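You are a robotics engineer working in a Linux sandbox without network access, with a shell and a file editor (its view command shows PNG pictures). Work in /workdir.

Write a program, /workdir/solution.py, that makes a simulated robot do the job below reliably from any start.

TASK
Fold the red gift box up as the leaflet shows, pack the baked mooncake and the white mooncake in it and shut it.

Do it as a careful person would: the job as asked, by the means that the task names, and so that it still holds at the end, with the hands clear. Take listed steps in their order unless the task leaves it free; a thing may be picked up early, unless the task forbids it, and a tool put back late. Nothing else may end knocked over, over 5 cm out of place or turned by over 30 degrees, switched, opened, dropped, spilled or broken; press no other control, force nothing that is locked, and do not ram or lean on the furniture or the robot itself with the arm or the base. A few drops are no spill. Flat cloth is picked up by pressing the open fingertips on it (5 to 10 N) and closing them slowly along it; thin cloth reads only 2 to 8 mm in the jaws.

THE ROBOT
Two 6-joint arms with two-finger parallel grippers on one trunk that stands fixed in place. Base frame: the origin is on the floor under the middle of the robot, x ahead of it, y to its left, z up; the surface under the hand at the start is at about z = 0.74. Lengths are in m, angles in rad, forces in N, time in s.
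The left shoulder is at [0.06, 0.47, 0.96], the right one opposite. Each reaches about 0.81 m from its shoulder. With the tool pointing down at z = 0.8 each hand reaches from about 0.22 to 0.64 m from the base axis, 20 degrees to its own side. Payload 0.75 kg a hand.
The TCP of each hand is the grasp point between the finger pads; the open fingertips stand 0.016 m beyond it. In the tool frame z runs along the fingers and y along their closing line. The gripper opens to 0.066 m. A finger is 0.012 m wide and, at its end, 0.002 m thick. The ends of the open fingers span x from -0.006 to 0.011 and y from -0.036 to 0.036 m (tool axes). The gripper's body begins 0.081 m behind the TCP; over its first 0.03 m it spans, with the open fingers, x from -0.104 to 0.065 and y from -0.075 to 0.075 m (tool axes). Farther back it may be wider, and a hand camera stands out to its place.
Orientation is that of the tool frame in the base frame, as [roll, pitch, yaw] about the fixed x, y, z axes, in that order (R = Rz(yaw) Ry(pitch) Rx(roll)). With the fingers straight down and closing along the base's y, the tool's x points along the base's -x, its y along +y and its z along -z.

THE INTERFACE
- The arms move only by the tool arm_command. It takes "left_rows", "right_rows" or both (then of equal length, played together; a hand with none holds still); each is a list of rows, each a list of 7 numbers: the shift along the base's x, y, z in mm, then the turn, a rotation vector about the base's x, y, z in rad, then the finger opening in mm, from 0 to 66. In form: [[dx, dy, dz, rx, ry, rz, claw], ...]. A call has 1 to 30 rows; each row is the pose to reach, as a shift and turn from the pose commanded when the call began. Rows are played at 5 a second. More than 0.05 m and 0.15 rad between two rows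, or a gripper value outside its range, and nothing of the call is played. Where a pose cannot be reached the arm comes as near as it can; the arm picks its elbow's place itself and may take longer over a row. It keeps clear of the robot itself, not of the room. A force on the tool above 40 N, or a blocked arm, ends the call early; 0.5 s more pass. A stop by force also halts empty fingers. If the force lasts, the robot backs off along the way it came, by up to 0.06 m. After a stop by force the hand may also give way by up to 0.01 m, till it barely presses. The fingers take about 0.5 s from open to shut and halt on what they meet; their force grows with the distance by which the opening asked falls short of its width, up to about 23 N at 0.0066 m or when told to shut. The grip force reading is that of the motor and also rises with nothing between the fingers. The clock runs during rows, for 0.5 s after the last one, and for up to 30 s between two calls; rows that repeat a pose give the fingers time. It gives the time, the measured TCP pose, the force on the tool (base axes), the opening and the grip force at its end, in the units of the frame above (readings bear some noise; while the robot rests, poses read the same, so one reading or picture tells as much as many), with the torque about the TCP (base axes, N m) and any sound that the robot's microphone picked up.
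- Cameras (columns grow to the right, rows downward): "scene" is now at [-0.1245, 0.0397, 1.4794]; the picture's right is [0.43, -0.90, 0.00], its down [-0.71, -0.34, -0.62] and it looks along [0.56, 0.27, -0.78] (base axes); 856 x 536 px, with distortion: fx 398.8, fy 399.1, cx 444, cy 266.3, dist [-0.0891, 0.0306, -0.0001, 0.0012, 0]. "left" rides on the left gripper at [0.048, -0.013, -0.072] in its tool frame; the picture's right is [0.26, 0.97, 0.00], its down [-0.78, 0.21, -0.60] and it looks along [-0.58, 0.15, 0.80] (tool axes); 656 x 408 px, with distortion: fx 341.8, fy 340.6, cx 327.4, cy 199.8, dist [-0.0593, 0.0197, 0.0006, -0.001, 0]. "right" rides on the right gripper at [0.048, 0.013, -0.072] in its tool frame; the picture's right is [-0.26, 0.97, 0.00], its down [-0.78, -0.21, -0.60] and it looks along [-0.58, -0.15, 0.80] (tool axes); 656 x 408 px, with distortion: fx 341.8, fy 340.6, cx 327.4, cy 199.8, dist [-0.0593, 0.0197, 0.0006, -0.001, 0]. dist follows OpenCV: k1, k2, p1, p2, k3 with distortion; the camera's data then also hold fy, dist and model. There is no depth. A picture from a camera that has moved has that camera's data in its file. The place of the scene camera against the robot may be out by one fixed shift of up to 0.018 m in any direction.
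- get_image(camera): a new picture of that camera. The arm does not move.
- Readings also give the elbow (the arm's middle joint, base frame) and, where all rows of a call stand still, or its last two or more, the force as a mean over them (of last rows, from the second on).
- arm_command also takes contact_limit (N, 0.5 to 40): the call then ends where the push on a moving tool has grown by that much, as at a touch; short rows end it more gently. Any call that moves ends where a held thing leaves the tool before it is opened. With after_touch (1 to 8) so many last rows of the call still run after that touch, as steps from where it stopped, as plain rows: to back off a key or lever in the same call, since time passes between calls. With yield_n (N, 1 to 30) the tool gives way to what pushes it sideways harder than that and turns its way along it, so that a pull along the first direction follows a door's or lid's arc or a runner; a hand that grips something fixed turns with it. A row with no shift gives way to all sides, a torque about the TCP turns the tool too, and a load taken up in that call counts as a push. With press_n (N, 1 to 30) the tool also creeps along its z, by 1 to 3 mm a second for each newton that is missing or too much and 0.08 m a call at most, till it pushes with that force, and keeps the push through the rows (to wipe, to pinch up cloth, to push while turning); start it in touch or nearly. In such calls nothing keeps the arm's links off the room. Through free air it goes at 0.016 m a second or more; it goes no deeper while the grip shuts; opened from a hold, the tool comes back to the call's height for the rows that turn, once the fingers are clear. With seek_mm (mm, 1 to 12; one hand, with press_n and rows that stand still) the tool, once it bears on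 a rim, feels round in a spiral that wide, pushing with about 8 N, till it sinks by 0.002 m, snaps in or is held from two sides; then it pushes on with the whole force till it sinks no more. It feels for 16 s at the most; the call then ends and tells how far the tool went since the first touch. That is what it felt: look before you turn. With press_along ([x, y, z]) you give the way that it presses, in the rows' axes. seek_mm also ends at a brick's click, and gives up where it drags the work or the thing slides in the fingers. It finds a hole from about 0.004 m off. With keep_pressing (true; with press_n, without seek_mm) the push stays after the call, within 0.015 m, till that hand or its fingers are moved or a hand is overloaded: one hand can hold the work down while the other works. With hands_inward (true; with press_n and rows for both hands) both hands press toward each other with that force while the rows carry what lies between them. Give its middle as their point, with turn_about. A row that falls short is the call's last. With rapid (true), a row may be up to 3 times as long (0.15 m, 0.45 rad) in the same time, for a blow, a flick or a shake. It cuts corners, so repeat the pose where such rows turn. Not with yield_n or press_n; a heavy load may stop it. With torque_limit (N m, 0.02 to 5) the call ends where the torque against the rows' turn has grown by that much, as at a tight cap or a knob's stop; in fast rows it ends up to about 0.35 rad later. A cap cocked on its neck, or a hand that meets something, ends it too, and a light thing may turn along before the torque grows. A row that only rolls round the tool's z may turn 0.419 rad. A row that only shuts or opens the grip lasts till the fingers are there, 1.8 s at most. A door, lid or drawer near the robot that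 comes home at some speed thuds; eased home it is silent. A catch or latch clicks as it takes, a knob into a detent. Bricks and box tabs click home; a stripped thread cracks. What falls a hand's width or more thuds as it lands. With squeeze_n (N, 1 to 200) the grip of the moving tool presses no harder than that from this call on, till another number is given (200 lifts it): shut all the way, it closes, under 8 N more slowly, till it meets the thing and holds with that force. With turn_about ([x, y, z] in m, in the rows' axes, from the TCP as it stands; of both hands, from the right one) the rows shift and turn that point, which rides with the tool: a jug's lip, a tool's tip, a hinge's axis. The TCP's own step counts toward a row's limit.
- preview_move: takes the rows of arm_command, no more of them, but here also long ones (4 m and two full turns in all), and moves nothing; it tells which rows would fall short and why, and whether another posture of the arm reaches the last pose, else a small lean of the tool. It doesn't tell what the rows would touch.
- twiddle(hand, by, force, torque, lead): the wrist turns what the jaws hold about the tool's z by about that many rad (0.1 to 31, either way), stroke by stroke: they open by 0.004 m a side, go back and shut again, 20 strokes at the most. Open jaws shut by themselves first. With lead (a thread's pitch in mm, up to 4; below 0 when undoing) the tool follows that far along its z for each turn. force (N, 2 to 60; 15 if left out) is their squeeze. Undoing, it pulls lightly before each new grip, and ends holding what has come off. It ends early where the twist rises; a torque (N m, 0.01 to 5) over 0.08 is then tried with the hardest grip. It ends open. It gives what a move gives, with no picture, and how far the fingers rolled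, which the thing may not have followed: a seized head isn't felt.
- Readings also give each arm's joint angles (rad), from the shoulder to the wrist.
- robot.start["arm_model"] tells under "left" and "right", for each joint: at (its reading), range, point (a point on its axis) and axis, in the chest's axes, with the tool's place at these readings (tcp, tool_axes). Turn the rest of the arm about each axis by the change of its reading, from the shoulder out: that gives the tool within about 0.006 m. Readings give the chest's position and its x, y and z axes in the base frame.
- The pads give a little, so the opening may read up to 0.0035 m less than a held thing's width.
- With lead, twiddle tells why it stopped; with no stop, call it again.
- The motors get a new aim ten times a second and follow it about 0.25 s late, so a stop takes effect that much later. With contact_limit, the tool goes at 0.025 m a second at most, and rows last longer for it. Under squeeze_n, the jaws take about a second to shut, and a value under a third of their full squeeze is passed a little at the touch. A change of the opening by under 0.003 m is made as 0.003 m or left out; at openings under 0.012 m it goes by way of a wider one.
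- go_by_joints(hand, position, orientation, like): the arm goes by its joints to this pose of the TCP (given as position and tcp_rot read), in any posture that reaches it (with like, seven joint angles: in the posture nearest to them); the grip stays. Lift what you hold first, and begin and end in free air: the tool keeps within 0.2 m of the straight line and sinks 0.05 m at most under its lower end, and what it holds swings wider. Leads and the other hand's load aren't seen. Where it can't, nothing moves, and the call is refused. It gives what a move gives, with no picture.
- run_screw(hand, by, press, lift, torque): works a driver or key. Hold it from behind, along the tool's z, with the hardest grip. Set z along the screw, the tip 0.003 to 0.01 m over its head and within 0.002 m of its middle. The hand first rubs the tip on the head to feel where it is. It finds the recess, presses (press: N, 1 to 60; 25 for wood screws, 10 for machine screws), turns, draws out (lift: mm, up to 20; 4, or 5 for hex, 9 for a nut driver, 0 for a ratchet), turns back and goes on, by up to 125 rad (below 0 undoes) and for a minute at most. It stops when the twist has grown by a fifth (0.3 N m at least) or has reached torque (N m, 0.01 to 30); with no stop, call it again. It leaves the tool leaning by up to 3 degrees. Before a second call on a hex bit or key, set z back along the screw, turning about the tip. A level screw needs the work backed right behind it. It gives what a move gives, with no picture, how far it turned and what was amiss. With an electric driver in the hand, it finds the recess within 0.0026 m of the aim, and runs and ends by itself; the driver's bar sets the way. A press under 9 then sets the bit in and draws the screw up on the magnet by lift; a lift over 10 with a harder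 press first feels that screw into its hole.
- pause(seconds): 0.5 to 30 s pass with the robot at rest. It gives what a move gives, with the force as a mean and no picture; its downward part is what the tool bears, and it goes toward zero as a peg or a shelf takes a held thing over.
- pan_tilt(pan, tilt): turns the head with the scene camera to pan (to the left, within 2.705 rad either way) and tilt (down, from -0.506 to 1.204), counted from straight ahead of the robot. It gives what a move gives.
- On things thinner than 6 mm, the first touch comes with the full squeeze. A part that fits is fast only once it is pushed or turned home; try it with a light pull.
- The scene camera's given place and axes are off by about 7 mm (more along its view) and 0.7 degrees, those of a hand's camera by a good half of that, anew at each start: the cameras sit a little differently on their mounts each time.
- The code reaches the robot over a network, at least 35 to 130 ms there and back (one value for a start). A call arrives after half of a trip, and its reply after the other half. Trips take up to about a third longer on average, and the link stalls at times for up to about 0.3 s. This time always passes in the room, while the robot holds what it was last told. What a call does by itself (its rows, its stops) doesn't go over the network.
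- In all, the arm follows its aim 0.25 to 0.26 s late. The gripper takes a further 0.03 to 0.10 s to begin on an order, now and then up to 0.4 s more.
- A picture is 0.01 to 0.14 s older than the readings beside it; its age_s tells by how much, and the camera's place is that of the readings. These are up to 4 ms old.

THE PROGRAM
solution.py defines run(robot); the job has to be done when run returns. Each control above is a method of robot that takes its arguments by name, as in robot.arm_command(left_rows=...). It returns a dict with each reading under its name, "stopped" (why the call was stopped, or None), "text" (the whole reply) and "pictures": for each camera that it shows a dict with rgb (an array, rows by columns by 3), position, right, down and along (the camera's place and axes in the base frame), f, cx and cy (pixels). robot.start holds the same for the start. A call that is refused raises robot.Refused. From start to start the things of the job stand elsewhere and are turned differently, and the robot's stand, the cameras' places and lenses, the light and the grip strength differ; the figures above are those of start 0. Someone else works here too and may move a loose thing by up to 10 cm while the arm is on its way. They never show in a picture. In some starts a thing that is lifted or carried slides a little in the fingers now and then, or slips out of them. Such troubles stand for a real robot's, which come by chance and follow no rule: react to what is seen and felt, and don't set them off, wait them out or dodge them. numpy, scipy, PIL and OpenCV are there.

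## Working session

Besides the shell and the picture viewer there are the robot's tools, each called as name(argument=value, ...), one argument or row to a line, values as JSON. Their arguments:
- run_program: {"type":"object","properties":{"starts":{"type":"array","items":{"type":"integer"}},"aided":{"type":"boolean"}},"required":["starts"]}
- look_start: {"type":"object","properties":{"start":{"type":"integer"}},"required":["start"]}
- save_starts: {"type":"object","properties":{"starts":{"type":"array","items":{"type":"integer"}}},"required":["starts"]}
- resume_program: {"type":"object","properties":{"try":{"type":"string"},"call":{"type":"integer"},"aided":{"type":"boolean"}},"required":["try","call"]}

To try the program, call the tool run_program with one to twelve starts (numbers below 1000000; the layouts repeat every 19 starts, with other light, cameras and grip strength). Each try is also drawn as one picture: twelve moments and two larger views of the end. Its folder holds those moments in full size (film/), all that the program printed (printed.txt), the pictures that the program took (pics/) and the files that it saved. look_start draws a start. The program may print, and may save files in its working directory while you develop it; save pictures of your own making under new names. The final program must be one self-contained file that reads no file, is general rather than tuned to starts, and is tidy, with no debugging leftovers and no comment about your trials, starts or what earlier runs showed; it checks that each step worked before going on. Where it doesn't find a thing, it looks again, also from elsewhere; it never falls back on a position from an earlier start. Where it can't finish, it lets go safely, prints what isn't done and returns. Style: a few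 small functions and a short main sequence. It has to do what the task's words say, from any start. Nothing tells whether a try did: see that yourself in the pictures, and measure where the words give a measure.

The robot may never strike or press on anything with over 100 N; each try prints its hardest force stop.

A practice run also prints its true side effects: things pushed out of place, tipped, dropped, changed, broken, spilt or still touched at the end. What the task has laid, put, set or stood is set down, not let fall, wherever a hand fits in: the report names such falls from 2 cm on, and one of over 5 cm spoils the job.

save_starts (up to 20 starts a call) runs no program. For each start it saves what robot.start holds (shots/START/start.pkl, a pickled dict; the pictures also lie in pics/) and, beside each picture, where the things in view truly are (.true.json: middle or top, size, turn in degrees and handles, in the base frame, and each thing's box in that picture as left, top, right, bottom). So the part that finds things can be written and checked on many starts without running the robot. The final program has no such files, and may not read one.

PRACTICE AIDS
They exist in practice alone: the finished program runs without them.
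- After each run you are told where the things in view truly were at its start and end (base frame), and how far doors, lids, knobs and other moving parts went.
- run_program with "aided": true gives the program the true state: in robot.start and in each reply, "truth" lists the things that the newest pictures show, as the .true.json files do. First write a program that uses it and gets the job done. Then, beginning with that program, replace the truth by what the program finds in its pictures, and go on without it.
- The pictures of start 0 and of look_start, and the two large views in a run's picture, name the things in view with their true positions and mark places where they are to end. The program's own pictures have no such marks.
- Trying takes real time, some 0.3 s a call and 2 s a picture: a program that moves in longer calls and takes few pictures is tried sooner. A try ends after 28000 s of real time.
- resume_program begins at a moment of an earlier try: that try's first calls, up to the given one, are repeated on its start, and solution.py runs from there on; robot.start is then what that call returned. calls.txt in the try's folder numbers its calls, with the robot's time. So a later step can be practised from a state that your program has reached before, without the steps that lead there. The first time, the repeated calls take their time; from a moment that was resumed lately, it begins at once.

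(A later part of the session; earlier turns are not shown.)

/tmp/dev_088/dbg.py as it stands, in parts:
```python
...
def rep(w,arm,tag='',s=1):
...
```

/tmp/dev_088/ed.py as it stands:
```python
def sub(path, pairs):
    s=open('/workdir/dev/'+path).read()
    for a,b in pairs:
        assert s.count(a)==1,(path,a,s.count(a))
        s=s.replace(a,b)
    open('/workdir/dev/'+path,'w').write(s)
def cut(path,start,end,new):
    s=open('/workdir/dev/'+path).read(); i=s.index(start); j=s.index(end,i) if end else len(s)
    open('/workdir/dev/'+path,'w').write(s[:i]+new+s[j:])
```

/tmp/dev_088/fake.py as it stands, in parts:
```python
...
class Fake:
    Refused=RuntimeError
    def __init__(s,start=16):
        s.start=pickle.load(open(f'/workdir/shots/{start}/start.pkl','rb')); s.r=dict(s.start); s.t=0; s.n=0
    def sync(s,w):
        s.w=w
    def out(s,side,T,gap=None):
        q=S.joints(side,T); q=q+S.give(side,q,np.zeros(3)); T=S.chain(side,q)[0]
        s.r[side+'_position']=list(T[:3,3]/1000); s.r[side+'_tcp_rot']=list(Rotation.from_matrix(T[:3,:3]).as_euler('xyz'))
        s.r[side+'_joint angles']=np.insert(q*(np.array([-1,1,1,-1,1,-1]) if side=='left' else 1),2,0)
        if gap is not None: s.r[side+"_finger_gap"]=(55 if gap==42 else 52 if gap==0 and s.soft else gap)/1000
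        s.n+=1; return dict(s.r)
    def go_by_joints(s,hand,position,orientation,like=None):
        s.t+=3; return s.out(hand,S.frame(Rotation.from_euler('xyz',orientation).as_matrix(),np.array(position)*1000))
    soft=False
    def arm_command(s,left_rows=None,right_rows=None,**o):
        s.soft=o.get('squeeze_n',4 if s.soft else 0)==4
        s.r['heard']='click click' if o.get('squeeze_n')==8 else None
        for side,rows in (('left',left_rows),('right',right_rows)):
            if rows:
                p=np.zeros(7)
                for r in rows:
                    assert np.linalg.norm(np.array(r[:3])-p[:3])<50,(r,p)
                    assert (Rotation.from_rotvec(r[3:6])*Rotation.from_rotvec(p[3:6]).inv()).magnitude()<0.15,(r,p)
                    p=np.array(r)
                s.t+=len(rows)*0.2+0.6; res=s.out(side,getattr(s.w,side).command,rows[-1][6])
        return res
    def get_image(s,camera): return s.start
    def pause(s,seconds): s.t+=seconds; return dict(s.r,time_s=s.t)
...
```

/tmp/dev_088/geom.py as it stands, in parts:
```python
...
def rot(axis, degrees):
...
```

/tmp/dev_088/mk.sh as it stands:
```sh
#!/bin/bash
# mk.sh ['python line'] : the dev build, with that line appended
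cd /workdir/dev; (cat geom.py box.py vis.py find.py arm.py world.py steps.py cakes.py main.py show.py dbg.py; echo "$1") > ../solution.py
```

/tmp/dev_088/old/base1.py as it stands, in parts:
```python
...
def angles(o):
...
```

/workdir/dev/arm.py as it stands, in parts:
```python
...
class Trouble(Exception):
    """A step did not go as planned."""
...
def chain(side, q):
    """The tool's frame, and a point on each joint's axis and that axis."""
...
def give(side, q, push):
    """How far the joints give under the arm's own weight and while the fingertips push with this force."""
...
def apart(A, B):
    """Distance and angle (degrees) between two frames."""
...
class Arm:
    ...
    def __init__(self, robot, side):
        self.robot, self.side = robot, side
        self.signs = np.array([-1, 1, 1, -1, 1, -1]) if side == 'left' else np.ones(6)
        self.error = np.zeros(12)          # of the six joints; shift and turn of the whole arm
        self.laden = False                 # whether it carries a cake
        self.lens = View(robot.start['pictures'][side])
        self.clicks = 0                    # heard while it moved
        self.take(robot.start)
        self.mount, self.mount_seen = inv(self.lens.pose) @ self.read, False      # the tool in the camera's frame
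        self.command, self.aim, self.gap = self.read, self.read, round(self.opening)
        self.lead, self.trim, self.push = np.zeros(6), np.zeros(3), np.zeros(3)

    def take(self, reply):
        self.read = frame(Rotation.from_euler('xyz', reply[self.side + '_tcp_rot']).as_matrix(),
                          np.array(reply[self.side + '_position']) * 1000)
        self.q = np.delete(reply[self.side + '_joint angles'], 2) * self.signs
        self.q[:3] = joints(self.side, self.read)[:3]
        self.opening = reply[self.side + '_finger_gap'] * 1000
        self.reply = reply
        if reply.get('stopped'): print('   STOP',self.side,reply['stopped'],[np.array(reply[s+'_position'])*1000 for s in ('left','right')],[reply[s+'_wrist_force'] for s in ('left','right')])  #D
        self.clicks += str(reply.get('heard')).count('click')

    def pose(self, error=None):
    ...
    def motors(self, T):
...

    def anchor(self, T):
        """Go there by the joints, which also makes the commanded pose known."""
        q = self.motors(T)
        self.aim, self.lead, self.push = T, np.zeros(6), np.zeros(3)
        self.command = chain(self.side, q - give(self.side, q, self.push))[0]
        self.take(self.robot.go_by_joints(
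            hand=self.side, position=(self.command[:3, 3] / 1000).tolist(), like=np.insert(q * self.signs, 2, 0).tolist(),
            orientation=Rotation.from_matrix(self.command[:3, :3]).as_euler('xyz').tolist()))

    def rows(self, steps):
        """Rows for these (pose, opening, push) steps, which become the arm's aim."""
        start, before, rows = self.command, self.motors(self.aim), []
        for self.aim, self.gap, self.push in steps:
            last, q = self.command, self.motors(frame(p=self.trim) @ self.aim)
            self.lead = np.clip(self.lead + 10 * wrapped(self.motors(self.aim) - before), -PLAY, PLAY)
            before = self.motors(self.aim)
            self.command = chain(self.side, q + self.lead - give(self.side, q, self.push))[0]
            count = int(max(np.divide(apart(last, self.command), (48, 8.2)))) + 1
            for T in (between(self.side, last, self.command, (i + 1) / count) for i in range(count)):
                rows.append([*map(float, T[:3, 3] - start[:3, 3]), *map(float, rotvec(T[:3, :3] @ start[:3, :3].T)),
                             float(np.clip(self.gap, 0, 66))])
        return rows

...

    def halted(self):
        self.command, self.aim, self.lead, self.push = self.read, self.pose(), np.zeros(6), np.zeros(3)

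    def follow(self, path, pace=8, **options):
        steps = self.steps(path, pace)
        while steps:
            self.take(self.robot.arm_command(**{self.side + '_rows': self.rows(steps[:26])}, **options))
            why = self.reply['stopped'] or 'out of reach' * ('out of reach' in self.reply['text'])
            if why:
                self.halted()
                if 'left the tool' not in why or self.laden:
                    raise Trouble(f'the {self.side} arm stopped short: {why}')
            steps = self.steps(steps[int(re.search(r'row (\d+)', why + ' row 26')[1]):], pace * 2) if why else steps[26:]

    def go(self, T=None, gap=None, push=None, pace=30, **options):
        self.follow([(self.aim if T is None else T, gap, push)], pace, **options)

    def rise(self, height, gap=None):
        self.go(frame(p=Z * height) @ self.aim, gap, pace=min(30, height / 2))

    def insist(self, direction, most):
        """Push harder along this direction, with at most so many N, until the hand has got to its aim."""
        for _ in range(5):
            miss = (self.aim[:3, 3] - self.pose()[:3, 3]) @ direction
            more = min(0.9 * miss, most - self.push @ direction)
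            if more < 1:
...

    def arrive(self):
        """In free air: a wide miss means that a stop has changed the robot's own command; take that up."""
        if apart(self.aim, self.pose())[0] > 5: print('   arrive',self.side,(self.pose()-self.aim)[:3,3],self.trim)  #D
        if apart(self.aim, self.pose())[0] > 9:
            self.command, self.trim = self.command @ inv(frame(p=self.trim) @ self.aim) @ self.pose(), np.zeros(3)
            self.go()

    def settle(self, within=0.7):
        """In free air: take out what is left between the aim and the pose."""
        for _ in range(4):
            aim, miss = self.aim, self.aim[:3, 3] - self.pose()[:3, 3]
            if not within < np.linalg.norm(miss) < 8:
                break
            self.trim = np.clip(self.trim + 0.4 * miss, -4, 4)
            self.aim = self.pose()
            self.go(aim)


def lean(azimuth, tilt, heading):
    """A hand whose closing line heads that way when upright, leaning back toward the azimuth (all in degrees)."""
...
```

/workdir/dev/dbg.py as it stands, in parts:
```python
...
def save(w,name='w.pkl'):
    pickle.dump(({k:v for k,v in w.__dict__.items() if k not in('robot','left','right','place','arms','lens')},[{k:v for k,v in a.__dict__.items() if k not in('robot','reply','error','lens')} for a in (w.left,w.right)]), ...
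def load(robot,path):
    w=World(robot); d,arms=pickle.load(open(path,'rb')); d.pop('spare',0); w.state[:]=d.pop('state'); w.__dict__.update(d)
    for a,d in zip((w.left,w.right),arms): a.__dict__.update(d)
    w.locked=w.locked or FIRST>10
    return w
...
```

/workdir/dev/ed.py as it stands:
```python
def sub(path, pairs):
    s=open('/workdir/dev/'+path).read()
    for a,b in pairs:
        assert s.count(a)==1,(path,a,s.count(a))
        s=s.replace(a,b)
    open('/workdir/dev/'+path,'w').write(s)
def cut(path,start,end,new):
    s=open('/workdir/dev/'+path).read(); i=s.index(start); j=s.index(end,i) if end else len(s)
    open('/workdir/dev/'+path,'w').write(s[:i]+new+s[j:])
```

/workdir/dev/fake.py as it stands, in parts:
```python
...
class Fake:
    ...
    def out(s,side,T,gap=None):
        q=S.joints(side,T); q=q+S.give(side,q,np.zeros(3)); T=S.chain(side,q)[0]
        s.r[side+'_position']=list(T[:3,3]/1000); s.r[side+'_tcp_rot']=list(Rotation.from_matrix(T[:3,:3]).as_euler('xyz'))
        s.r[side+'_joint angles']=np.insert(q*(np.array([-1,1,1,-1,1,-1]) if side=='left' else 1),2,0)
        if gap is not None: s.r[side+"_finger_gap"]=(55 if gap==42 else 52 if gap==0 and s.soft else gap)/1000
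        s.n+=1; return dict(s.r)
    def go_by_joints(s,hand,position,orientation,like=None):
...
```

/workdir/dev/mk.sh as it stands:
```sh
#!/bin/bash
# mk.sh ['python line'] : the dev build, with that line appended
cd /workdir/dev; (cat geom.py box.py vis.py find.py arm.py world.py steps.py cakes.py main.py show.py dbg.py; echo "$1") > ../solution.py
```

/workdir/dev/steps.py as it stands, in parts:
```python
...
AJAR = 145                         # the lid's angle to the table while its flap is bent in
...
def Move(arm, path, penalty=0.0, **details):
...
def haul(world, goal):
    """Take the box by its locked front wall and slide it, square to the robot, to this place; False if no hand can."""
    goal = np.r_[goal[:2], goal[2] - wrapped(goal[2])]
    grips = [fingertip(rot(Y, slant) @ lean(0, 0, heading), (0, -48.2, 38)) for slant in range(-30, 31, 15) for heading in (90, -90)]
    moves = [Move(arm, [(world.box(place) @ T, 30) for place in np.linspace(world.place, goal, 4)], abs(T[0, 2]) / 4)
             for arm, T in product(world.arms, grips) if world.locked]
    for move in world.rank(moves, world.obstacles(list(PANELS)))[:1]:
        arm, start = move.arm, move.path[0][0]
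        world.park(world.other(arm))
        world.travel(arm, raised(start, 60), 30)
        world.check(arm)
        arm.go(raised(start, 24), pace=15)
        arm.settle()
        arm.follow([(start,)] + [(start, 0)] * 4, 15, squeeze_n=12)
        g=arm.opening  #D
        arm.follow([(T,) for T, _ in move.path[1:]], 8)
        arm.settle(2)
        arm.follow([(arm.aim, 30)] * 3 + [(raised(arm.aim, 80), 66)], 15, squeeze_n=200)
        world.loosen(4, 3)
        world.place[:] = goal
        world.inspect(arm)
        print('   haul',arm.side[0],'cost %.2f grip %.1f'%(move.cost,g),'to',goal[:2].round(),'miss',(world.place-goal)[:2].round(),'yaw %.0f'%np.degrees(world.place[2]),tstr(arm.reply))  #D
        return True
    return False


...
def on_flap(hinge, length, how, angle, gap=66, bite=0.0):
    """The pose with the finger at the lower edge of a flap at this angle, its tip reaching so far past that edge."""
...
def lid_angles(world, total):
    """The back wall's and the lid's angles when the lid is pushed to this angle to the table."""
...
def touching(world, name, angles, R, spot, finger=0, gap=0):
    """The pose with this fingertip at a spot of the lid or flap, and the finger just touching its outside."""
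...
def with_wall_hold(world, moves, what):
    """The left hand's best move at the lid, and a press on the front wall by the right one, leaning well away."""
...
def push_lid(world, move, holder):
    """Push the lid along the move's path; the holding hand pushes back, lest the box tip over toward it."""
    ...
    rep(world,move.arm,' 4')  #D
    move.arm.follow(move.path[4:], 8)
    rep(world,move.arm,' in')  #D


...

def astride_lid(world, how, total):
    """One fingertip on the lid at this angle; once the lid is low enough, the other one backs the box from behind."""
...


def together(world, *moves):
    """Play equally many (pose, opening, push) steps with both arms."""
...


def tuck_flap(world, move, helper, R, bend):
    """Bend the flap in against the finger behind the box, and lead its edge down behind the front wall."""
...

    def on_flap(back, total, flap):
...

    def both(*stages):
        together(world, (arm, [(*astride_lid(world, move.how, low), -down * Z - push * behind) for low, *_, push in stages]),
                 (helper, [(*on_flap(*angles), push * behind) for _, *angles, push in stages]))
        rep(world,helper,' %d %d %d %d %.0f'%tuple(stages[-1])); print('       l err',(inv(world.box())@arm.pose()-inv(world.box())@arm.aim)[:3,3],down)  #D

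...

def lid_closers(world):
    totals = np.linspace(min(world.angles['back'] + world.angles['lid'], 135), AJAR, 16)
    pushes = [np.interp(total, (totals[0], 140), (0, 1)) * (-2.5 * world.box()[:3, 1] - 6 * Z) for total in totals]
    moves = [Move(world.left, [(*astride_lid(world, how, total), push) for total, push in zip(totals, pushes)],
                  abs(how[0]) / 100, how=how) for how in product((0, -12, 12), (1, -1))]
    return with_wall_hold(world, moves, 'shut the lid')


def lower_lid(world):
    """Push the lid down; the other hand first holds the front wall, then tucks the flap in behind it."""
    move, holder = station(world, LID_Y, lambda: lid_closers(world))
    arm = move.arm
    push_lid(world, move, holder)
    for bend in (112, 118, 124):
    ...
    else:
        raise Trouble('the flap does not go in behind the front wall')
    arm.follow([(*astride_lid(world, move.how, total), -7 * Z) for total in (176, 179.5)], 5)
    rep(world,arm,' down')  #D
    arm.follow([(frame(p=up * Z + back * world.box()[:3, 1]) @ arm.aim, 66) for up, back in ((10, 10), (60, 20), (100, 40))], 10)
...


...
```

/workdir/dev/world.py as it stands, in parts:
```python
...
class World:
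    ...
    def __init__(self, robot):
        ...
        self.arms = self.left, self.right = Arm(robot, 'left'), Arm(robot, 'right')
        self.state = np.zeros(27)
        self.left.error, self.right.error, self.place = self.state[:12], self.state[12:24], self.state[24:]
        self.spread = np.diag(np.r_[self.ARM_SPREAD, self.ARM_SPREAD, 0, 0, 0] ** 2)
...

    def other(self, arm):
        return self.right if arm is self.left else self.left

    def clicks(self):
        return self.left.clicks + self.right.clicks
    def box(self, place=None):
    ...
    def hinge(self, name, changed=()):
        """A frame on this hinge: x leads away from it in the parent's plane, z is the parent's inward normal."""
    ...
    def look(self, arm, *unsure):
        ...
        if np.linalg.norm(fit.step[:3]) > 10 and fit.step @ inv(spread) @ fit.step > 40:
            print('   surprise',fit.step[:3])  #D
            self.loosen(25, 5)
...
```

resume_program(
  try="089_start10",
  call=423,
  aided=true,
)

```text
start 10: the program ran to its end; ended at 937 s after 58 calls; force stops 0; side effects: none; picture: runs/092_start10/film.png
truly, at the start (base frame, m): red gift box middle [0.44, 0.232, 0.741], turned -90.0 degrees; baked mooncake middle [0.429, 0.013, 0.755], turned 80.0 degrees; red gift box inside top [0.441, 0.232, 0.743], turned -90.0 degrees; white mooncake middle [0.443, -0.114, 0.755], turned 51.0 degrees; red gift box front wall middle [0.362, 0.233, 0.741], turned to -0.0 degrees (shut 90.0, open 0.0); red gift box wall top middle [0.334, 0.233, 0.741], turned to -0.0 degrees (shut 90.0, open 0.0); red gift box inner wall middle [0.305, 0.233, 0.741], turned to -0.0 degrees (shut 90.0, open 0.0); red gift box right front ear middle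 [0.362, 0.126, 0.741], turned to -0.0 degrees (shut 90.0, open 0.0); red gift box left front ear middle [0.363, 0.34, 0.741], turned to -0.0 degrees (shut 90.0, open 0.0); red gift box right side middle [0.439, 0.125, 0.741], turned to -0.0 degrees (shut 90.0, open 0.0); red gift box left side middle [0.44, 0.339, 0.741], turned to -0.0 degrees (shut 90.0, open 0.0); red gift box back wall middle [0.517, 0.232, 0.741], turned to -0.0 degrees (shut 90.0, open 0.0); red gift box right back ear middle [0.516, 0.125, 0.741], turned to 0.0 degrees (shut 90.0, open 0.0); red gift box left back ear middle [0.517, 0.339, 0.741], turned to 0.0 degrees (shut 90.0, open 0.0); red gift box lid middle [0.589, 0.232, 0.741], turned to -0.0 degrees (shut 90.0, open 0.0); red gift box right lid wing middle [0.591, 0.137, 0.741], turned to 0.0 degrees (shut 90.0, open 0.0)
truly, at the end (base frame, m): red gift box middle [0.403, 0.157, 0.742], turned 1.0 degrees; baked mooncake middle [0.493, -0.187, 0.755], turned 79.0 degrees; red gift box inside top [0.403, 0.159, 0.743], turned 1.0 degrees; white mooncake middle [0.375, -0.189, 0.755], turned 52.0 degrees; red gift box left lid wing middle [0.306, 0.307, 0.742], turned to 0.4 degrees (shut 90.0, open 0.0); red gift box lid flap middle [0.399, 0.373, 0.742], turned to 0.5 degrees (shut 90.0, open 0.0); red gift box lid middle [0.401, 0.306, 0.741], turned to 0.0 degrees (shut 90.0, open 0.0); red gift box left back ear middle [0.35, 0.204, 0.767], turned to 89.5 degrees (shut 90.0, open 0.0); red gift box back wall middle [0.402, 0.234, 0.742], turned to -0.0 degrees (shut 90.0, open 0.0); red gift box left side middle [0.322, 0.155, 0.767], turned to 90.4 degrees (shut 90.0, open 0.0); red gift box right lid wing middle [0.494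, 0.31, 0.746], turned to 14.0 degrees (shut 90.0, open 0.0); red gift box right back ear middle [0.455, 0.204, 0.767], turned to 93.6 degrees (shut 90.0, open 0.0); red gift box wall top middle [0.404, 0.108, 0.793], turned to 87.5 degrees (shut 90.0, open 0.0); red gift box right side middle [0.485, 0.158, 0.767], turned to 90.6 degrees (shut 90.0, open 0.0); red gift box front wall middle [0.404, 0.105, 0.767], turned to 89.4 degrees (shut 90.0, open 0.0); altar set leaflet middle [0.641, -0.18, 0.873], turned 90.0 degrees
truly, parts that move: red gift box front wall turns from 90 (shut) to 0 (open) degrees: -0 at the start, -0.1 to 90.6 on the way, 89.4 at the end; red gift box wall top turns from 90 (shut) to 0 (open) degrees: -0 at the start, -0 to 98.2 on the way, 87.5 at the end; red gift box inner wall turns from 90 (shut) to 0 (open) degrees: -0 at the start, -1.5 to 109.5 on the way, 91.7 at the end; red gift box right front ear turns from 90 (shut) to 0 (open) degrees: -0 at the start, -77.2 to 167.5 on the way, 89.6 at the end; red gift box left front ear turns from 90 (shut) to 0 (open) degrees: -0 at the start, -70.3 to 164.1 on the way, 89.6 at the end; red gift box right side turns from 90 (shut) to 0 (open) degrees: -0 at the start, -0 to 160.6 on the way, 90.6 at the end; red gift box left side turns from 90 (shut) to 0 (open) degrees: -0 at the start, -0 to 158.4 on the way, 90.4 at the end; red gift box back wall turns from 90 (shut) to 0 (open) degrees: -0 at the start, -0.1 to 4.7 on the way, -0 at the end
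== 10 lock_front t=832 cpu 1 wall 624
  plan  | r cost 0.74 tilt 31 az -105 cam 180 | l cost 0.72 tilt 40 az 82 cam -98
look 1 l n 128 share 0.74 mis 0.01 step [-0.4 -0.2 -0.4] [-0.  -0.   0.3] bear+=94 bear-=91 fear+=95 fear-=92 front=43 side+=90 side-=85 top=6
 rolled front=90.5 top=98.2 inner=31.1 fear+=92.6 fear-=92.1 side+=90.6 side-=90.4 tab [-4.33, 18.21]
 seat front=89.7 top=96.9 inner=55.3 fear+=90.7 fear-=90.1 side+=90.6 side-=90.4 tab [-20.53, 5.82]
 shut 8.3 front=89.9 top=71.0 inner=109.1 fear+=89.6 fear-=89.6 side+=90.6 side-=90.4 tab [-45.26, 2.68]
 tilt 6 8.8 front=89.9 top=70.6 inner=109.5 fear+=89.6 fear-=89.6 side+=90.5 side-=90.4 tab [-45.28, 2.72] 0
 tilt -6 8.3 front=90.3 top=79.3 inner=101.1 fear+=89.8 fear-=89.8 side+=90.6 side-=90.4 tab [-45.28, 1.68] 0
 tilt 4 8.5 front=89.6 top=79.2 inner=101.2 fear+=89.6 fear-=89.6 side+=90.6 side-=90.4 tab [-45.29, 1.77] 2
 tilt -7 8.3 front=90.4 top=80.1 inner=100.4 fear+=89.9 fear-=89.9 side+=90.6 side-=90.4 tab [-45.36, 1.58] 2
 open front=89.5 top=79.9 inner=99.2 fear+=89.6 fear-=89.6 side+=90.6 side-=90.4 tab [-44.09, 1.71]
 press front=89.5 top=88.3 inner=90.9 fear+=89.6 fear-=89.6 side+=90.6 side-=90.4 tab [-44.07, 0.72] 2
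== 11 lift_edge wing+ t=878 cpu 5 wall 677
   haul l cost 0.49 grip 8.8 to [405. 160.] miss [ 2. -3.] yaw 1  box [403. 158. 741.] 0 t0
  plan  | l cost 0.35 tilt 12 az -80 cam 90
look 6 l n 88 share 0.73 mis 0.00 step [ 1.8 -0.8 -0.8] [-0.  -0.   0.1] 
     0 l tip [119.9 165.9  -0.2] err [ 1.1  1.4 -1.8] gap 64 F [ 8.7 -0.3 11.7] |  box [404. 158. 742.] 0 t0
     20 l tip [116.6 166.6  14.2] err [ 0.1  1.9 -1.8] gap 62 F [ 7.7 -1.6 11.4] | wing+=20 box [404. 157. 742.] 1 t0
     38 l tip [109.8 166.9  26.3] err [-0.2  2.  -1.4] gap 59 F [ 6.9 -1.3 10.4] | wing+=38 box [404. 157. 742.] 1 t0
   prise wing+ 63.5 59.2 wing+=38 box [404. 157. 742.] 1 t0
   prised wing+=13 | wing+=14 box [403. 157. 742.] 1 t0
== 12 lift_edge wing- t=931 cpu 9 wall 718
```

```bash
cd /workdir/dev; ./mk.sh "
def run(robot):
    w=World(robot); l,r=w.arms
    for a in w.arms: a.anchor(REST[a.side])
    def st(t):
        o=robot.pause(seconds=1); l.take(o); r.take(o); print(t,[((a.pose()-a.aim)[:3,3],o[a.side+'_wrist_force']) for a in w.arms])
    st('rest')
    T=fingertip(lean(0,0,60),(380,330,TABLE+3)); l.go(raised(T,30),0); st('over'); l.follow([(T,),(T,0,-18*Z)],7); st('press')
    U=fingertip(lean(0,0,120),(340,-190,TABLE)); r.go(raised(U,60),0); st('r over')
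    try: r.go(raised(U,-30),pace=5,contact_limit=8)
    except Trouble as e: print(e)
    st('after stop'); l.rise(60); r.rise(60); st('up')
    l.arrive(); r.arrive(); st('arrived')
"
```

```text
(no output)
```

run_program(
  starts=[0],
  aided=true,
)

```text
start 0: the program ran to its end; ended at 29 s after 16 calls; force stops 0; side effects: none; picture: runs/093_start0/film.png
truly, at the start (base frame, m): red gift box middle [0.414, 0.255, 0.741], turned 141.0 degrees; baked mooncake middle [0.396, -0.024, 0.755], turned 17.0 degrees; red gift box inside top [0.413, 0.254, 0.743], turned 141.0 degrees; white mooncake middle [0.411, -0.13, 0.755], turned -55.0 degrees; red gift box right front ear middle [0.38, 0.383, 0.741], turned to -0.0 degrees (shut 90.0, open 0.0); red gift box inner wall middle [0.499, 0.36, 0.741], turned to -0.0 degrees (shut 90.0, open 0.0); red gift box wall top middle [0.481, 0.338, 0.741], turned to -0.0 degrees (shut 90.0, open 0.0); red gift box front wall middle [0.463, 0.316, 0.741], turned to -0.0 degrees (shut 90.0, open 0.0); red gift box right side middle [0.331, 0.322, 0.741], turned to -0.0 degrees (shut 90.0, open 0.0); red gift box lid flap middle [0.279, 0.086, 0.741], turned to -0.0 degrees (shut 90.0, open 0.0); gift box leaflet middle [0.592, 0.63, 0.873], turned -90.0 degrees; red gift box left lid wing middle [0.393, 0.078, 0.741], turned to 0.0 degrees (shut 90.0, open 0.0); red gift box lid middle [0.321, 0.139, 0.741], turned to -0.0 degrees (shut 90.0, open 0.0); red gift box left front ear middle [0.546, 0.249, 0.741], turned to -0.0 degrees (shut 90.0, open 0.0); red gift box right back ear middle [0.283, 0.262, 0.741], turned to 0.0 degrees (shut 90.0, open 0.0); red gift box back wall middle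 [0.366, 0.195, 0.741], turned to -0.0 degrees (shut 90.0, open 0.0)
truly, at the end (base frame, m): red gift box middle [0.414, 0.255, 0.742], turned 141.0 degrees; baked mooncake middle [0.396, -0.024, 0.755], turned 17.0 degrees; red gift box inside top [0.413, 0.254, 0.743], turned 141.0 degrees; white mooncake middle [0.411, -0.13, 0.755], turned -55.0 degrees; red gift box right front ear middle [0.379, 0.383, 0.742], turned to 0.0 degrees (shut 90.0, open 0.0); red gift box right side middle [0.331, 0.322, 0.742], turned to 0.0 degrees (shut 90.0, open 0.0); red gift box front wall middle [0.463, 0.316, 0.742], turned to 0.0 degrees (shut 90.0, open 0.0); red gift box wall top middle [0.481, 0.338, 0.742], turned to -0.0 degrees (shut 90.0, open 0.0); red gift box inner wall middle [0.499, 0.36, 0.742], turned to -0.0 degrees (shut 90.0, open 0.0); red gift box right back ear middle [0.283, 0.262, 0.742], turned to 0.0 degrees (shut 90.0, open 0.0); red gift box back wall middle [0.366, 0.195, 0.742], turned to -0.0 degrees (shut 90.0, open 0.0); red gift box left front ear middle [0.546, 0.249, 0.741], turned to 0.0 degrees (shut 90.0, open 0.0); red gift box left side middle [0.498, 0.188, 0.742], turned to -0.0 degrees (shut 90.0, open 0.0); red gift box right lid wing middle [0.246, 0.196, 0.742], turned to 0.0 degrees (shut 90.0, open 0.0); red gift box lid middle [0.321, 0.139, 0.742], turned to -0.0 degrees (shut 90.0, open 0.0); red gift box left back ear middle [0.45, 0.128, 0.742], turned to 0.0 degrees (shut 90.0, open 0.0)
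truly, parts that move: red gift box right front ear turns from 90 (shut) to 0 (open) degrees: -0 at the start, -0 to -0 on the way, 0 at the end; red gift box inner wall turns from 90 (shut) to 0 (open) degrees: -0 at the start, -0 to -0 on the way, -0 at the end; red gift box wall top turns from 90 (shut) to 0 (open) degrees: -0 at the start, -0 to -0 on the way, -0 at the end; red gift box front wall turns from 90 (shut) to 0 (open) degrees: -0 at the start, -0 to -0 on the way, 0 at the end; red gift box right side turns from 90 (shut) to 0 (open) degrees: -0 at the start, -0 to -0 on the way, 0 at the end; red gift box lid flap turns from 90 (shut) to 0 (open) degrees: -0 at the start, -0 to -0 on the way, -0 at the end; red gift box left lid wing turns from 90 (shut) to 0 (open) degrees: 0 at the start, 0 to 0 on the way, 0 at the end; red gift box lid turns from 90 (shut) to 0 (open) degrees: -0 at the start, -0 to -0 on the way, -0 at the end
rest [(array([ 2.3,  0. , -0.2]), [3.1, -1.7, 0.0]), (array([ 0.7,  2. , -0.7]), [4.3, 3.9, -0.7])]
over [(array([-0.8, -0.9, -0.2]), [-2.8, 2.7, 1.6]), (array([ 0. ,  1.6, -0.8]), [2.9, 4.2, -0.4])]
press [(array([-2.3,  0.2, -1.5]), [-1.1, 1.6, 13.7]), (array([-0.1,  1.2, -0.9]), [3.6, 3.7, -0.1])]
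r over [(array([-2.4,  0.1, -1.6]), [-0.7, 0.6, 14.0]), (array([-1.6, -1.3,  0.5]), [-3.5, -4.2, 1.7])]
   STOP right stopped in row 15 (right hand): the force on the tool changed by as much as was asked; the commanded pose now lies on the row's line, as far along as the tool got [array([381.2, 328.4, 758. ]), array([ 342.7, -188.9,  755.4])] [[-0.6, 0.8, 4.4], [0.7, -0.2, 2.3]]
the right arm stopped short: stopped in row 15 (right hand): the force on the tool changed by as much as was asked; the commanded pose now lies on the row's line, as far along as the tool got
after stop [(array([-2.4,  0.3, -1.2]), [0.0, -1.0, 3.9]), (array([-0.2, -0.7,  0. ]), [0.2, 0.4, 1.2])]
up [(array([ 8.8, -4.3, 11.6]), [1.1, -0.7, -3.4]), (array([3.2, 3.6, 5.9]), [-0.4, 0.0, -3.4])]
   arrive left [ 8.8 -4.3 11.6] [0. 0. 0.]
   arrive right [3.2 3.6 5.9] [0. 0. 0.]
arrived [(array([ 7.2, -3.8,  9.1]), [0.4, -0.1, 1.2]), (array([3.4, 4.3, 6.6]), [0.8, 0.1, -4.0])]
```

```bash
cd /workdir/runs; grep -h "left the tool" 049_start16/printed.txt 083_start13/printed.txt | cut -c1-400; grep -h "stopped short" 0[5-9]*/printed.txt | sed 's/.*stopped short: //; s/|.*//; s/[0-9.]\+/N/g' | sort | uniq -c | sort -rn | cut -c1-400
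```

```text
<run_path>.Trouble: the right arm stopped short: stopped in row 2 (right hand): the held thing left the tool; the commanded pose is now the measured one
TROUBLE lay_out () the right arm stopped short: stopped in row 11 (right hand): the held thing left the tool; the commanded pose is now the measured one |  box [569. 347. 741.] 71 t0
     14 stopped in row N (left hand): the force on the tool passed its limit at N N (the readings are from after the stop); the commanded pose is now the measured one 
      2 stopped in row N (left hand): the force on the tool passed its limit at N N (the readings are from after the stop); the commanded pose is now the measured one): lay_out, lift_edge top, crease side+, crease side-, fold_ear fear+, fold_ear bear+, fold_ear fear-, fold_ear bear-, crease front, lock_front, lift_edge wing+, lift_edge wing-, lift_edge flap, crease wing+, crease wing-, crease flap
      1 {why}')
      1 stopped in row N (right hand): the held thing left the tool; the commanded pose is now the measured one 
      1 stopped in row N (right hand): the force on the tool changed by as much as was asked; the commanded pose now lies on the row's line, as far along as the tool got
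      1 stopped in row N (left hand): the force on the tool passed its limit at N N (the readings are from after the stop); the commanded pose is now the measured one): crease side-, fold_ear fear+, fold_ear bear+, fold_ear fear-, fold_ear bear-, crease front, lock_front, lift_edge wing+, lift_edge wing-, lift_edge flap, crease wing+, crease wing-, crease flap, raise_back, pack_cake baked, pack_ca
      1 out of reach 
      1 out of reach
```

```bash
cd /workdir/dev; python3 - <<'EOF'
from ed import *
cut('arm.py','    def arrive(self):','    def settle(','''    def arrive(self):
        """In free air: make the commanded pose known again, if a stop has changed it."""
        if apart(self.aim, self.pose())[0] > 7 or self.lost: print('   arrive',self.side,(self.pose()-self.aim)[:3,3],self.trim,self.lost)  #D
        if self.lost or apart(self.aim, self.pose())[0] > 12:
            with suppress(self.robot.Refused):
                self.anchor(self.aim)

''')
cut('arm.py','    def anchor(self, T):','    def rows(','''    def anchor(self, T):
        """Go there by the joints, which also makes the commanded pose known."""
        q = self.motors(T)
        command = chain(self.side, q - give(self.side, q, np.zeros(3)))[0]
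        self.take(self.robot.go_by_joints(
            hand=self.side, position=(command[:3, 3] / 1000).tolist(), like=np.insert(q * self.signs, 2, 0).tolist(),
            orientation=Rotation.from_matrix(command[:3, :3]).as_euler('xyz').tolist()))
        self.command, self.aim, self.lead, self.push, self.lost = command, T, np.zeros(6), np.zeros(3), False

''')
cut('arm.py','    def halted(self):','    def go(','''    def halted(self):
        self.command, self.aim, self.lead, self.push, self.lost = self.read, self.pose(), np.zeros(6), np.zeros(3), True

    def play(self, steps, beside=None, **options):
        """One call with these steps, and those beside them for the other arm; gives why it stopped short, if it did."""
        rows = {arm.side + '_rows': arm.rows(own) for arm, own in ((self, steps), (self.other, beside)) if own}
        reply = self.robot.arm_command(**rows, **options)
        why = reply['stopped'] or 'out of reach' * ('out of reach' in reply['text'])
        if why: print('   STOP',self.side,why[:90],[np.array(reply[s+'_position'])*1000 for s in ('left','right')])  #D
        self.clicks += str(reply.get('heard')).count('click')
        for arm in (self, self.other):
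            arm.take(reply)
            if why:
                arm.halted()
        return why

    def follow(self, path, pace=8, **options):
        steps, held = self.steps(path, pace), (self.other.aim, None, self.other.push)
        while steps:
            why = self.play(steps[:26], **options)
            if why and ('left the tool' not in why or self.laden or self.other.play(self.other.steps([held], 8))):
                raise Trouble(f'the {self.side} arm stopped short: {why}')
            steps = self.steps(steps[int(re.search(r'row (\\d+)', why + ' row 26')[1]):], pace * 2) if why else steps[26:]

''')
sub('arm.py',[("""        if reply.get('stopped'): print('   STOP',self.side,reply['stopped'],[np.array(reply[s+'_position'])*1000 for s in ('left','right')],[reply[s+'_wrist_force'] for s in ('left','right')])  #D
        self.clicks += str(reply.get('heard')).count('click')
""",""),
("        self.laden = False                 # whether it carries a cake\n","        self.other = None                  # the other arm\n        self.laden = False                 # whether it carries a cake\n        self.lost = True                   # whether the pose that the robot was last told is in doubt\n")])
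cut('steps.py','def together(','def tuck_flap','')
sub('steps.py',[("""        together(world, (arm, [(*astride_lid(world, move.how, low), -down * Z - push * behind) for low, *_, push in stages]),
                 (helper, [(*on_flap(*angles), push * behind) for _, *angles, push in stages]))
""","""        why = arm.play([(*astride_lid(world, move.how, low), -down * Z - push * behind) for low, *_, push in stages],
                       [(*on_flap(*angles), push * behind) for _, *angles, push in stages])
        if why:
            raise Trouble(f'the arms stopped short: {why}')
""")])
sub('world.py',[("""    def other(self, arm):
        return self.right if arm is self.left else self.left

""",""),("        self.state = np.zeros(27)\n","        self.left.other, self.right.other = self.right, self.left\n        self.state = np.zeros(27)\n")])
import re
for f in ('world.py','steps.py','cakes.py','main.py'):
    s=open(f).read(); s=re.sub(r'(self|world)\.other\(arm\)','arm.other',s); open(f,'w').write(s)
sub('dbg.py',[("not in('robot','reply','error','lens')","not in('robot','reply','error','lens','other')"),("    for a,d in zip((w.left,w.right),arms): a.__dict__.update(d)","    for a,d in zip((w.left,w.right),arms): a.lost=False; a.__dict__.update(d)")])
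sub('fake.py',[("s.n+=1; return dict(s.r)","s.n+=1; return dict(s.r,stopped=None)")])
EOF
grep -n "other(" *.py | grep -v "^old"; ./mk.sh; ./ff.sh 2 11
```

```text
## 2
== 0;== 1; d to [333. 274.] ; s -35 to [276. 229.] ; d to [297. 204.] ; s -20 to [256. 196.] ; d to [360. 50.] ;== 2; d to [360. 174.] ;== 3; d to [360. 50.] ; d to [328. 50.] ;== 4; d to [378. 160.] ; d to [378. 50.] ;== 5;== 6; d to [387. 64.] ;== 7;== 8; plan | l 0.30 | r 0.88;== 9;== 10;== 11; haul l 0.39 grip 0.0 to [387. 160.] ;== 12;== 13; haul l 0.10 grip 0.0 to [387. 132.] ;== 14; haul l 0.65 grip 0.0 to [387. 0.] ; plan | l 0.37 | r 0.88;== 15; haul r 0.24 grip 0.0 to [396. -70.] ; haul r 0.01 grip 0.0 to [380. -70.] ;== 16; haul r 0.01 grip 0.0 to [396. -70.] ;== 17;== 18;== 19; plan cake (np.float64(140.0), 0) | r 0.80;== 20;sim 1149.199999999999 calls 614 pics 112 cpu 83.15648341178894;
## 11
== 0;== 1; d to [315. 64.] ; s -35 to [358. 5.] ; d to [360. 176.] ; s -20 to [366. 134.] ; d to [378. 232.] ; s -20 to [370. 191.] ; d to [396. 274.] ; s -50 to [322. 203.] ; d to [351. 190.] ; s -19 to [312. 184.] ; d to [405. 50.] ;== 2; d to [396. 160.] ;== 3; d to [405. 50.] ; plan | l 0.87 | r 0.47;== 4; d to [405. 160.] ; d to [405. 50.] ;== 5;== 6;== 7;== 8; plan | l 0.22 | r 0.84;== 9; plan | r 0.50 | l 0.83;== 10;== 11; haul l 0.42 grip 0.0 to [405. 160.] ;== 12;== 13;== 14; d to [405. -70.] ;== 15;== 16;== 17;== 18;== 19; plan cake (np.float64(140.0), 0) | r 0.80;== 20;sim 1151.3999999999996 calls 603 pics 113 cpu 86.01817536354065;
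```

```bash
cd /workdir/dev; python3 - <<'EOF'
from ed import *
cut('steps.py','def astride_lid(','def tuck_flap','''def astride_lid(world, how, total, reach=1.0):
    """One fingertip on the lid at this angle; once the lid is low enough, the other one backs the box from behind.
    With less reach the fingers lie closer together, near the lid's hinge."""
    slant, finger = how
    R = world.box()[:3, :3] @ rot(X, -np.interp(total, (148, 184), (41, 6.5))) @ rot(Y, slant) @ lean(0, 0, -90 * finger)
    spot = np.interp(total, (85, 138, 148, 184), (186, 156, 161, 166))
    return touching(world, 'lid', lid_angles(world, total), R, 107 + reach * (spot - 107), finger, 8 + 58 * reach)


''')
cut('steps.py','def lid_closers(','def lower_lid','''def lid_closers(world):
    """A lid that has been bent before is pushed at its hinge till the back wall is up, lest its wings catch on the ears."""
    start, bent = min(world.angles['back'] + world.angles['lid'], 135), world.angles['lid'] > 15
    upright = min(world.angles['lid'] + 92, AJAR - 2)
    stages = ([*np.linspace((start, 0), (upright, 0), 10), *np.linspace((upright, 0.1), (AJAR, 1), 8)] if bent
              else np.linspace((start, 1), (AJAR, 1), 16))
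    pushes = [np.interp(total, (start, 140), (0, 1)) * (-2.5 * world.box()[:3, 1] - 6 * reach * Z) for total, reach in stages]
    moves = [Move(world.left, [(*astride_lid(world, how, *stage), push) for stage, push in zip(stages, pushes)],
                  abs(how[0]) / 100, how=how) for how in product((0, -12, 12), (1, -1))]
    return with_wall_hold(world, moves, 'shut the lid')


''')
sub('steps.py',[("        g=arm.opening  #D\n","        g=arm.opening  #D\n        if not 5 < arm.opening < 14:\n            raise Trouble('the front wall is not in the fingers')\n"),
("    move.arm.follow(move.path[4:], 8)\n","    move.arm.follow(move.path[4:10], 8)\n    rep(world,move.arm,' 10')  #D\n    move.arm.follow(move.path[10:], 8)\n")])
sub('fake.py',[("52 if gap==0 and s.soft else gap","52 if gap==0 and s.soft else 8.6 if gap==0 and s.wall else gap"),("        s.soft=o","        s.wall=o.get('squeeze_n')==12\n        s.soft=o"),("    soft=False","    soft=wall=False")])
EOF
awk 'NR>=725 && NR<=765 {printf "%s:%s:%s ", $1,$2,$4}' ../runs/089_start4/calls.txt; awk '/^== 20/{p=1} p' ../runs/089_start4/printed.txt | sed -n 36,44p | cut -c1-200
```

```text
725:1409.2:arm_command 726:1409.2:get_image 727:1419.3:arm_command 728:1423.4:arm_command 729:1423.5:get_image 730:1426.8:arm_command 731:1429.3:arm_command 732:1430.3:arm_command 733:1431.2:arm_command 734:1432.0:arm_command 735:1432.9:arm_command 736:1433.7:arm_command 737:1436.0:arm_command 738:1437.0:arm_command 739:1441.0:arm_command 740:1442.1:arm_command 741:1445.3:arm_command 742:1447.6:arm_command 743:1449.5:arm_command 744:1451.9:arm_command 745:1453.0:arm_command 746:1454.0:arm_command 747:1455.0:arm_command 748:1456.3:arm_command 749:1457.5:arm_command 750:1460.5:arm_command 751:1464.0:arm_command 752:1466.9:arm_command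 753:1473.5:pause 754:1479.3:arm_command 755:1479.4:get_image 756:1482.8:arm_command look 139 r n 239 share 0.71 mis 0.01 step [ 4.3 -5.5 -5. ] [-0.1  0.1 -0.3] back=45 flap=51 lid=41
  plan  | l cost 0.38 tilt 41 az 91 cam -179 | r cost 0.25 tilt 58 az -89 cam 91
look 140 r n 279 share 0.70 mis 0.01 step [-0.1 -0.6 -0.1] [-0.2 -0.  -0.3] back=45 flap=60 lid=41
 4 l tip [  0.6 121.2  75.3] err [-0.   1.2 -1.5] gap 66 F [-4.5  5.1  0.8] | back=56 flap=53 lid=42 box [411. -80. 742.] 1 t0
 in l tip [ 0.6 50.5 51.7] err [ 0.1 -2.  10.4] gap 65 F [-9.4 12.1 13.8] | back=91 flap=53 lid=48 box [411. -80. 741.] 1 t0
 insist [  0.   -2.5 -12. ] l tip [ 0.6 50.5 51.5] err [ 0.2 -2.1 10.1] gap 65 F [-7.6 11.4 17. ] | back=91 flap=53 lid=48 box [411. -80. 741.] 1 t0
 147 80 3 r tip [  1.  -46.3  86.9] err [ 0.9 -1.7  0.7] gap 0 F [-5.7 -4.6  3.7] | back=91 flap=82 lid=54 box [412. -82. 741.] 1 t0
       l err [ 1.4 -3.3  9.7] 12.0
 147 118 6 r tip [  3.1 -33.9  79. ] err [ 3.  -2.5  0.8] gap 0 F [-4.7 -6.2  3.1] | back=91 flap=113 lid=50 box [413. -82. 741.] 1 t0
```

```bash
cd /workdir/dev; ./mk.sh "FIRST,STATE=20,'/workdir/runs/089_start4/w20.pkl'
_load=load
def load(robot,path):
    w=_load(robot,path); w.expect('back',44,6); w.expect('lid',38,6); w.expect('flap',60,6); w.handled=['back','lid','flap']
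    let_go(w); recover(w); return w
"
```

```text
(no output)
```

resume_program(
  try="089_start4",
  call=729,
  aided=true,
)

```text
start 4: the program ran to its end; ended at 1516 s after 50 calls; force stops 0; side effects: none; picture: runs/094_start4/film.png
truly, at the start (base frame, m): red gift box middle [0.488, 0.297, 0.741], turned -77.0 degrees; baked mooncake middle [0.398, -0.089, 0.755], turned -83.0 degrees; red gift box inside top [0.489, 0.298, 0.743], turned -77.0 degrees; white mooncake middle [0.396, 0.07, 0.755], turned 85.0 degrees; red gift box inner wall middle [0.356, 0.267, 0.741], turned to -0.0 degrees (shut 90.0, open 0.0); red gift box wall top middle [0.384, 0.273, 0.741], turned to -0.0 degrees (shut 90.0, open 0.0); red gift box front wall middle [0.412, 0.28, 0.741], turned to -0.0 degrees (shut 90.0, open 0.0); red gift box right front ear middle [0.436, 0.176, 0.741], turned to -0.0 degrees (shut 90.0, open 0.0); red gift box left front ear middle [0.388, 0.384, 0.741], turned to -0.0 degrees (shut 90.0, open 0.0); red gift box right side middle [0.512, 0.193, 0.741], turned to -0.0 degrees (shut 90.0, open 0.0); red gift box left side middle [0.463, 0.402, 0.741], turned to -0.0 degrees (shut 90.0, open 0.0); red gift box back wall middle [0.563, 0.315, 0.741], turned to -0.0 degrees (shut 90.0, open 0.0); red gift box right back ear middle [0.587, 0.211, 0.741], turned to 0.0 degrees (shut 90.0, open 0.0); red gift box left back ear middle [0.538, 0.419, 0.741], turned to 0.0 degrees (shut 90.0, open 0.0); altar set leaflet middle [0.691, -0.03, 0.873], turned 90.0 degrees; red gift box lid middle [0.633, 0.331, 0.741], turned to -0.0 degrees (shut 90.0, open 0.0)
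truly, at the end (base frame, m): red gift box wall top middle [0.415, -0.13, 0.792], turned to 94.8 degrees (shut 90.0, open 0.0); red gift box front wall middle [0.415, -0.133, 0.767], turned to 89.5 degrees (shut 90.0, open 0.0); red gift box inner wall middle [0.415, -0.126, 0.767], turned to 84.4 degrees (shut 90.0, open 0.0); red gift box left side middle [0.332, -0.084, 0.767], turned to 90.4 degrees (shut 90.0, open 0.0); red gift box lid flap middle [0.415, -0.122, 0.765], turned to 83.3 degrees (shut 90.0, open 0.0); red gift box lid middle [0.413, -0.074, 0.789], turned to 96.3 degrees (shut 90.0, open 0.0); red gift box back wall middle [0.412, -0.029, 0.767], turned to 87.8 degrees (shut 90.0, open 0.0); red gift box right side middle [0.495, -0.079, 0.767], turned to 90.4 degrees (shut 90.0, open 0.0)
truly, parts that move: red gift box inner wall turns from 90 (shut) to 0 (open) degrees: -0 at the start, -0 to 92.1 on the way, 84.4 at the end; red gift box wall top turns from 90 (shut) to 0 (open) degrees: -0 at the start, -0 to 94.9 on the way, 94.8 at the end; red gift box front wall turns from 90 (shut) to 0 (open) degrees: -0 at the start, -0 to 90.5 on the way, 89.5 at the end; red gift box right front ear turns from 90 (shut) to 0 (open) degrees: -0 at the start, -0 to -0 on the way, -0 at the end; red gift box left front ear turns from 90 (shut) to 0 (open) degrees: -0 at the start, -0 to 90 on the way, 89.6 at the end; red gift box right side turns from 90 (shut) to 0 (open) degrees: -0 at the start, -0 to 90.4 on the way, 90.4 at the end; red gift box left side turns from 90 (shut) to 0 (open) degrees: -0 at the start, -0 to 90.5 on the way, 90.4 at the end; red gift box back wall turns from 90 (shut) to 0 (open) degrees: -0 at the start, -0 to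 90.6 on the way, 87.8 at the end
.26 tilt 58 az -89 cam 91
look 2 r n 259 share 0.65 mis 0.01 step [ 0.9 -1.4 -1. ] [-0.1  0.  -0.6] back=46 flap=55 lid=41
 4 l tip [ 0.9 84.5 44.7] err [ 0.7  0.5 -0.8] gap 8 F [-5.   5.7  1.9] | back=60 flap=53 lid=38 box [411. -80. 742.] 1 t0
 10 l tip [ 1.7 57.9 53.2] err [1.6 1.4 1.6] gap 8 F [-4.3  6.9  2.5] | back=85 flap=53 lid=40 box [411. -80. 741.] 1 t0
 in l tip [-1.4 59.1 37.3] err [-1.2  2.8 -5.8] gap 66 F [-4.9  6.3  1.2] | back=90 flap=53 lid=56 box [411. -80. 741.] 1 t0
 146 90 145 80 3 r tip [  0.  -47.2  87.4] err [ 0.1 -0.   0.5] gap 0 F [-3.1 -2.7  3.4] | back=85 flap=61 lid=66 box [411. -81. 741.] 1 t0
       l err [-1.   1.1 -5.7] 6.0
 146 84 148 112 6 r tip [  3.4 -33.7  74.4] err [ 3.2 -3.4  1.3] gap 0 F [-4.7 -6.8  4.7] | back=84 flap=98 lid=67 box [412. -79. 741.] 1 t0
       l err [-1.5  1.3 -5.6] 6.0
 146 84 148 112 10 r tip [  4.  -33.2  74.3] err [ 3.8 -2.8  1.2] gap 0 F [-3.9 -8.2  3.5] | back=84 flap=99 lid=67 box [412. -79. 741.] 1 t0
       l err [-1.4  1.1 -5.4] 6.0
 146 84 148 112 14 r tip [  4.5 -31.9  76.2] err [ 4.3 -1.6  2.9] gap 0 F [-3.9 -7.5  2.4] | back=84 flap=104 lid=67 box [413. -80. 741.] 2 t0
       l err [-0.9  0.4 -5.4] 6.0
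 146 84 148 112 16 r tip [  4.5 -31.6  76.2] err [ 4.3 -1.3  2.9] gap 0 F [-1.4 -7.1  2.5] | back=84 flap=106 lid=67 box [413. -80. 741.] 2 t0
       l err [-0.8  0.2 -5.4] 6.0
 146 84 148 112 17 r tip [  4.2 -30.5  76.5] err [ 4.  -0.2  3.3] gap 0 F [-2.  -6.8  2.8] | back=84 flap=110 lid=67 box [413. -80. 741.] 2 t0
       l err [-1.1  0.3 -5.6] 6.0
 160 89 158 108 12 r tip [ -1.5 -37.2  60.6] err [-1.4  2.3  2.2] gap 0 F [ 1.4 -1.9  2.6] | back=86 flap=109 lid=74 box [414. -82. 741.] 2 t0
       l err [-0.1 -0.2 -1.1] 6.0
 163 89 157 70 0 r tip [ -0.2 -55.5  67.7] err [-0.2 -0.6 -1.3] gap 0 F [ 4.1  3.  -4.2] | back=86 flap=96 lid=77 box [414. -82. 741.] 2 t0
       l err [ 0.2 -0.  -0.7] 6.0
 alone l tip [ 0.  53.9 40.7] err [-0.  -0.1 -1.2] gap 66 F [-4.7  6.5  4.5] | back=86 flap=96 lid=77 box [414. -82. 741.] 2 t0
 172 l tip [-0.6 56.8 38.8] err [-0.7  2.4 -3.3] gap 66 F [-6.4  8.7  3.2] | back=87 flap=92 lid=86 box [414. -82. 741.] 2 t0
 down l tip [-0.3 57.2 37.5] err [-0.2  2.5 -4.8] gap 66 F [-6.2  8.7  2.8] | back=88 flap=84 lid=95 box [414. -82. 741.] 2 t0
look 3 r n 200 share 0.66 mis 0.05 step [-1.6  0.1 -0.1] [ 0.   0.6 -0.6] back=90 flap=84 lid=94
shut back=90 flap=84 lid=94 | back=87.8 lid=96.3 flap=83.3 wing+=97.7 wing-=95.6 bear-=89.5 front=89.5 tab [-44.08, -0.05]
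```

```bash
cd /workdir/dev; python3 - <<'EOF'
from ed import *
sub('steps.py',[("    arm.follow([(*astride_lid(world, move.how, total), -7 * Z) for total in (176, 179.5)], 5)\n",
"    arm.follow([(*astride_lid(world, move.how, total), -4 * Z) for total in (176, 180.5)], 5)\n    arm.insist(-Z, 10)\n")])
s=open('dbg.py').read()
s+='''
import builtins,sys
def print(*a,**k):
    if 'fake' in sys.argv[0]: return builtins.print(*a,**k)
    with open('log.txt','a') as f: builtins.print(*a,file=f,**k)
    if a and str(a[0]).startswith(('TROUBLE','shut','Not done')): builtins.print(' '.join(map(str,a))[:130])
'''
open('dbg.py','w').write(s)
EOF
sed -i 's/printed.txt/log.txt/g' sum.sh callno.sh; sed -i 's/surprise/surprise|STOP|arrive/' sum.sh
cat > final.sh <<'EOF'
#!/bin/bash
# the final build: no debugging lines
cd /workdir/dev; cat head.txt geom.py box.py vis.py find.py arm.py world.py steps.py cakes.py main.py | grep -v '#D$' > ../solution.py
EOF
chmod +x final.sh; echo '"""Fold the red gift box from its flat blank, pack both mooncakes in it and shut it."""' > head.txt
./final.sh; python3 -m pyflakes ../solution.py 2>&1 | head; wc ../solution.py; ./mk.sh; ./ff.sh 13 14
```

```text
python3.13: No module named pyflakes
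 1849 12117 92187 ../solution.py
## 13
== 0;== 1; plan cake (340, 30) | r 0.90; d to [396. 246.] ; s -20 to [376. 209.] ; d to [405. 260.] ; s -20 to [373. 233.] ; d to [414. 274.] ; s -20 to [375. 259.] ; d to [396. 120.] ; s -11 to [373. 118.] ; d to [405. 50.] ;== 2; d to [405. 160.] ;== 3; d to [405. 50.] ;== 4; d to [405. 160.] ; d to [405. 50.] ;== 5;== 6;== 7;== 8; plan | l 0.22 | r 0.84;== 9; plan | r 0.50 | l 0.83;== 10;== 11; haul l 0.42 grip 8.6 to [405. 160.] ;== 12;== 13;== 14; d to [405. -70.] ;== 15;== 16;== 17;== 18;== 19; plan cake (np.float64(140.0), 0) | r 0.82;== 20;sim 1096.3999999999996 calls 574 pics 105 cpu 82.1938648223877;
## 14
== 0;== 1; d to [522. 274.] ; s 20 to [533. 233.] ; d to [369. 190.] ; s 20 to [358. 206.] ; d to [378. 120.] ; s 35 to [347. 136.] ; s 10 to [338. 136.] ; d to [405. 50.] ;== 2; d to [405. 160.] ;== 3; d to [405. 50.] ;== 4; d to [405. 160.] ; d to [405. 50.] ;== 5;== 6;== 7;== 8; plan | l 0.22 | r 0.84;== 9; plan | r 0.50 | l 0.83;== 10;== 11; haul l 0.42 grip 8.6 to [405. 160.] ;== 12;== 13;== 14; d to [405. -70.] ;== 15;== 16;== 17;== 18;== 19; plan cake (np.float64(140.0), 0) | r 0.80;== 20;sim 1111.3999999999996 calls 582 pics 107 cpu 78.44520139694214;
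```

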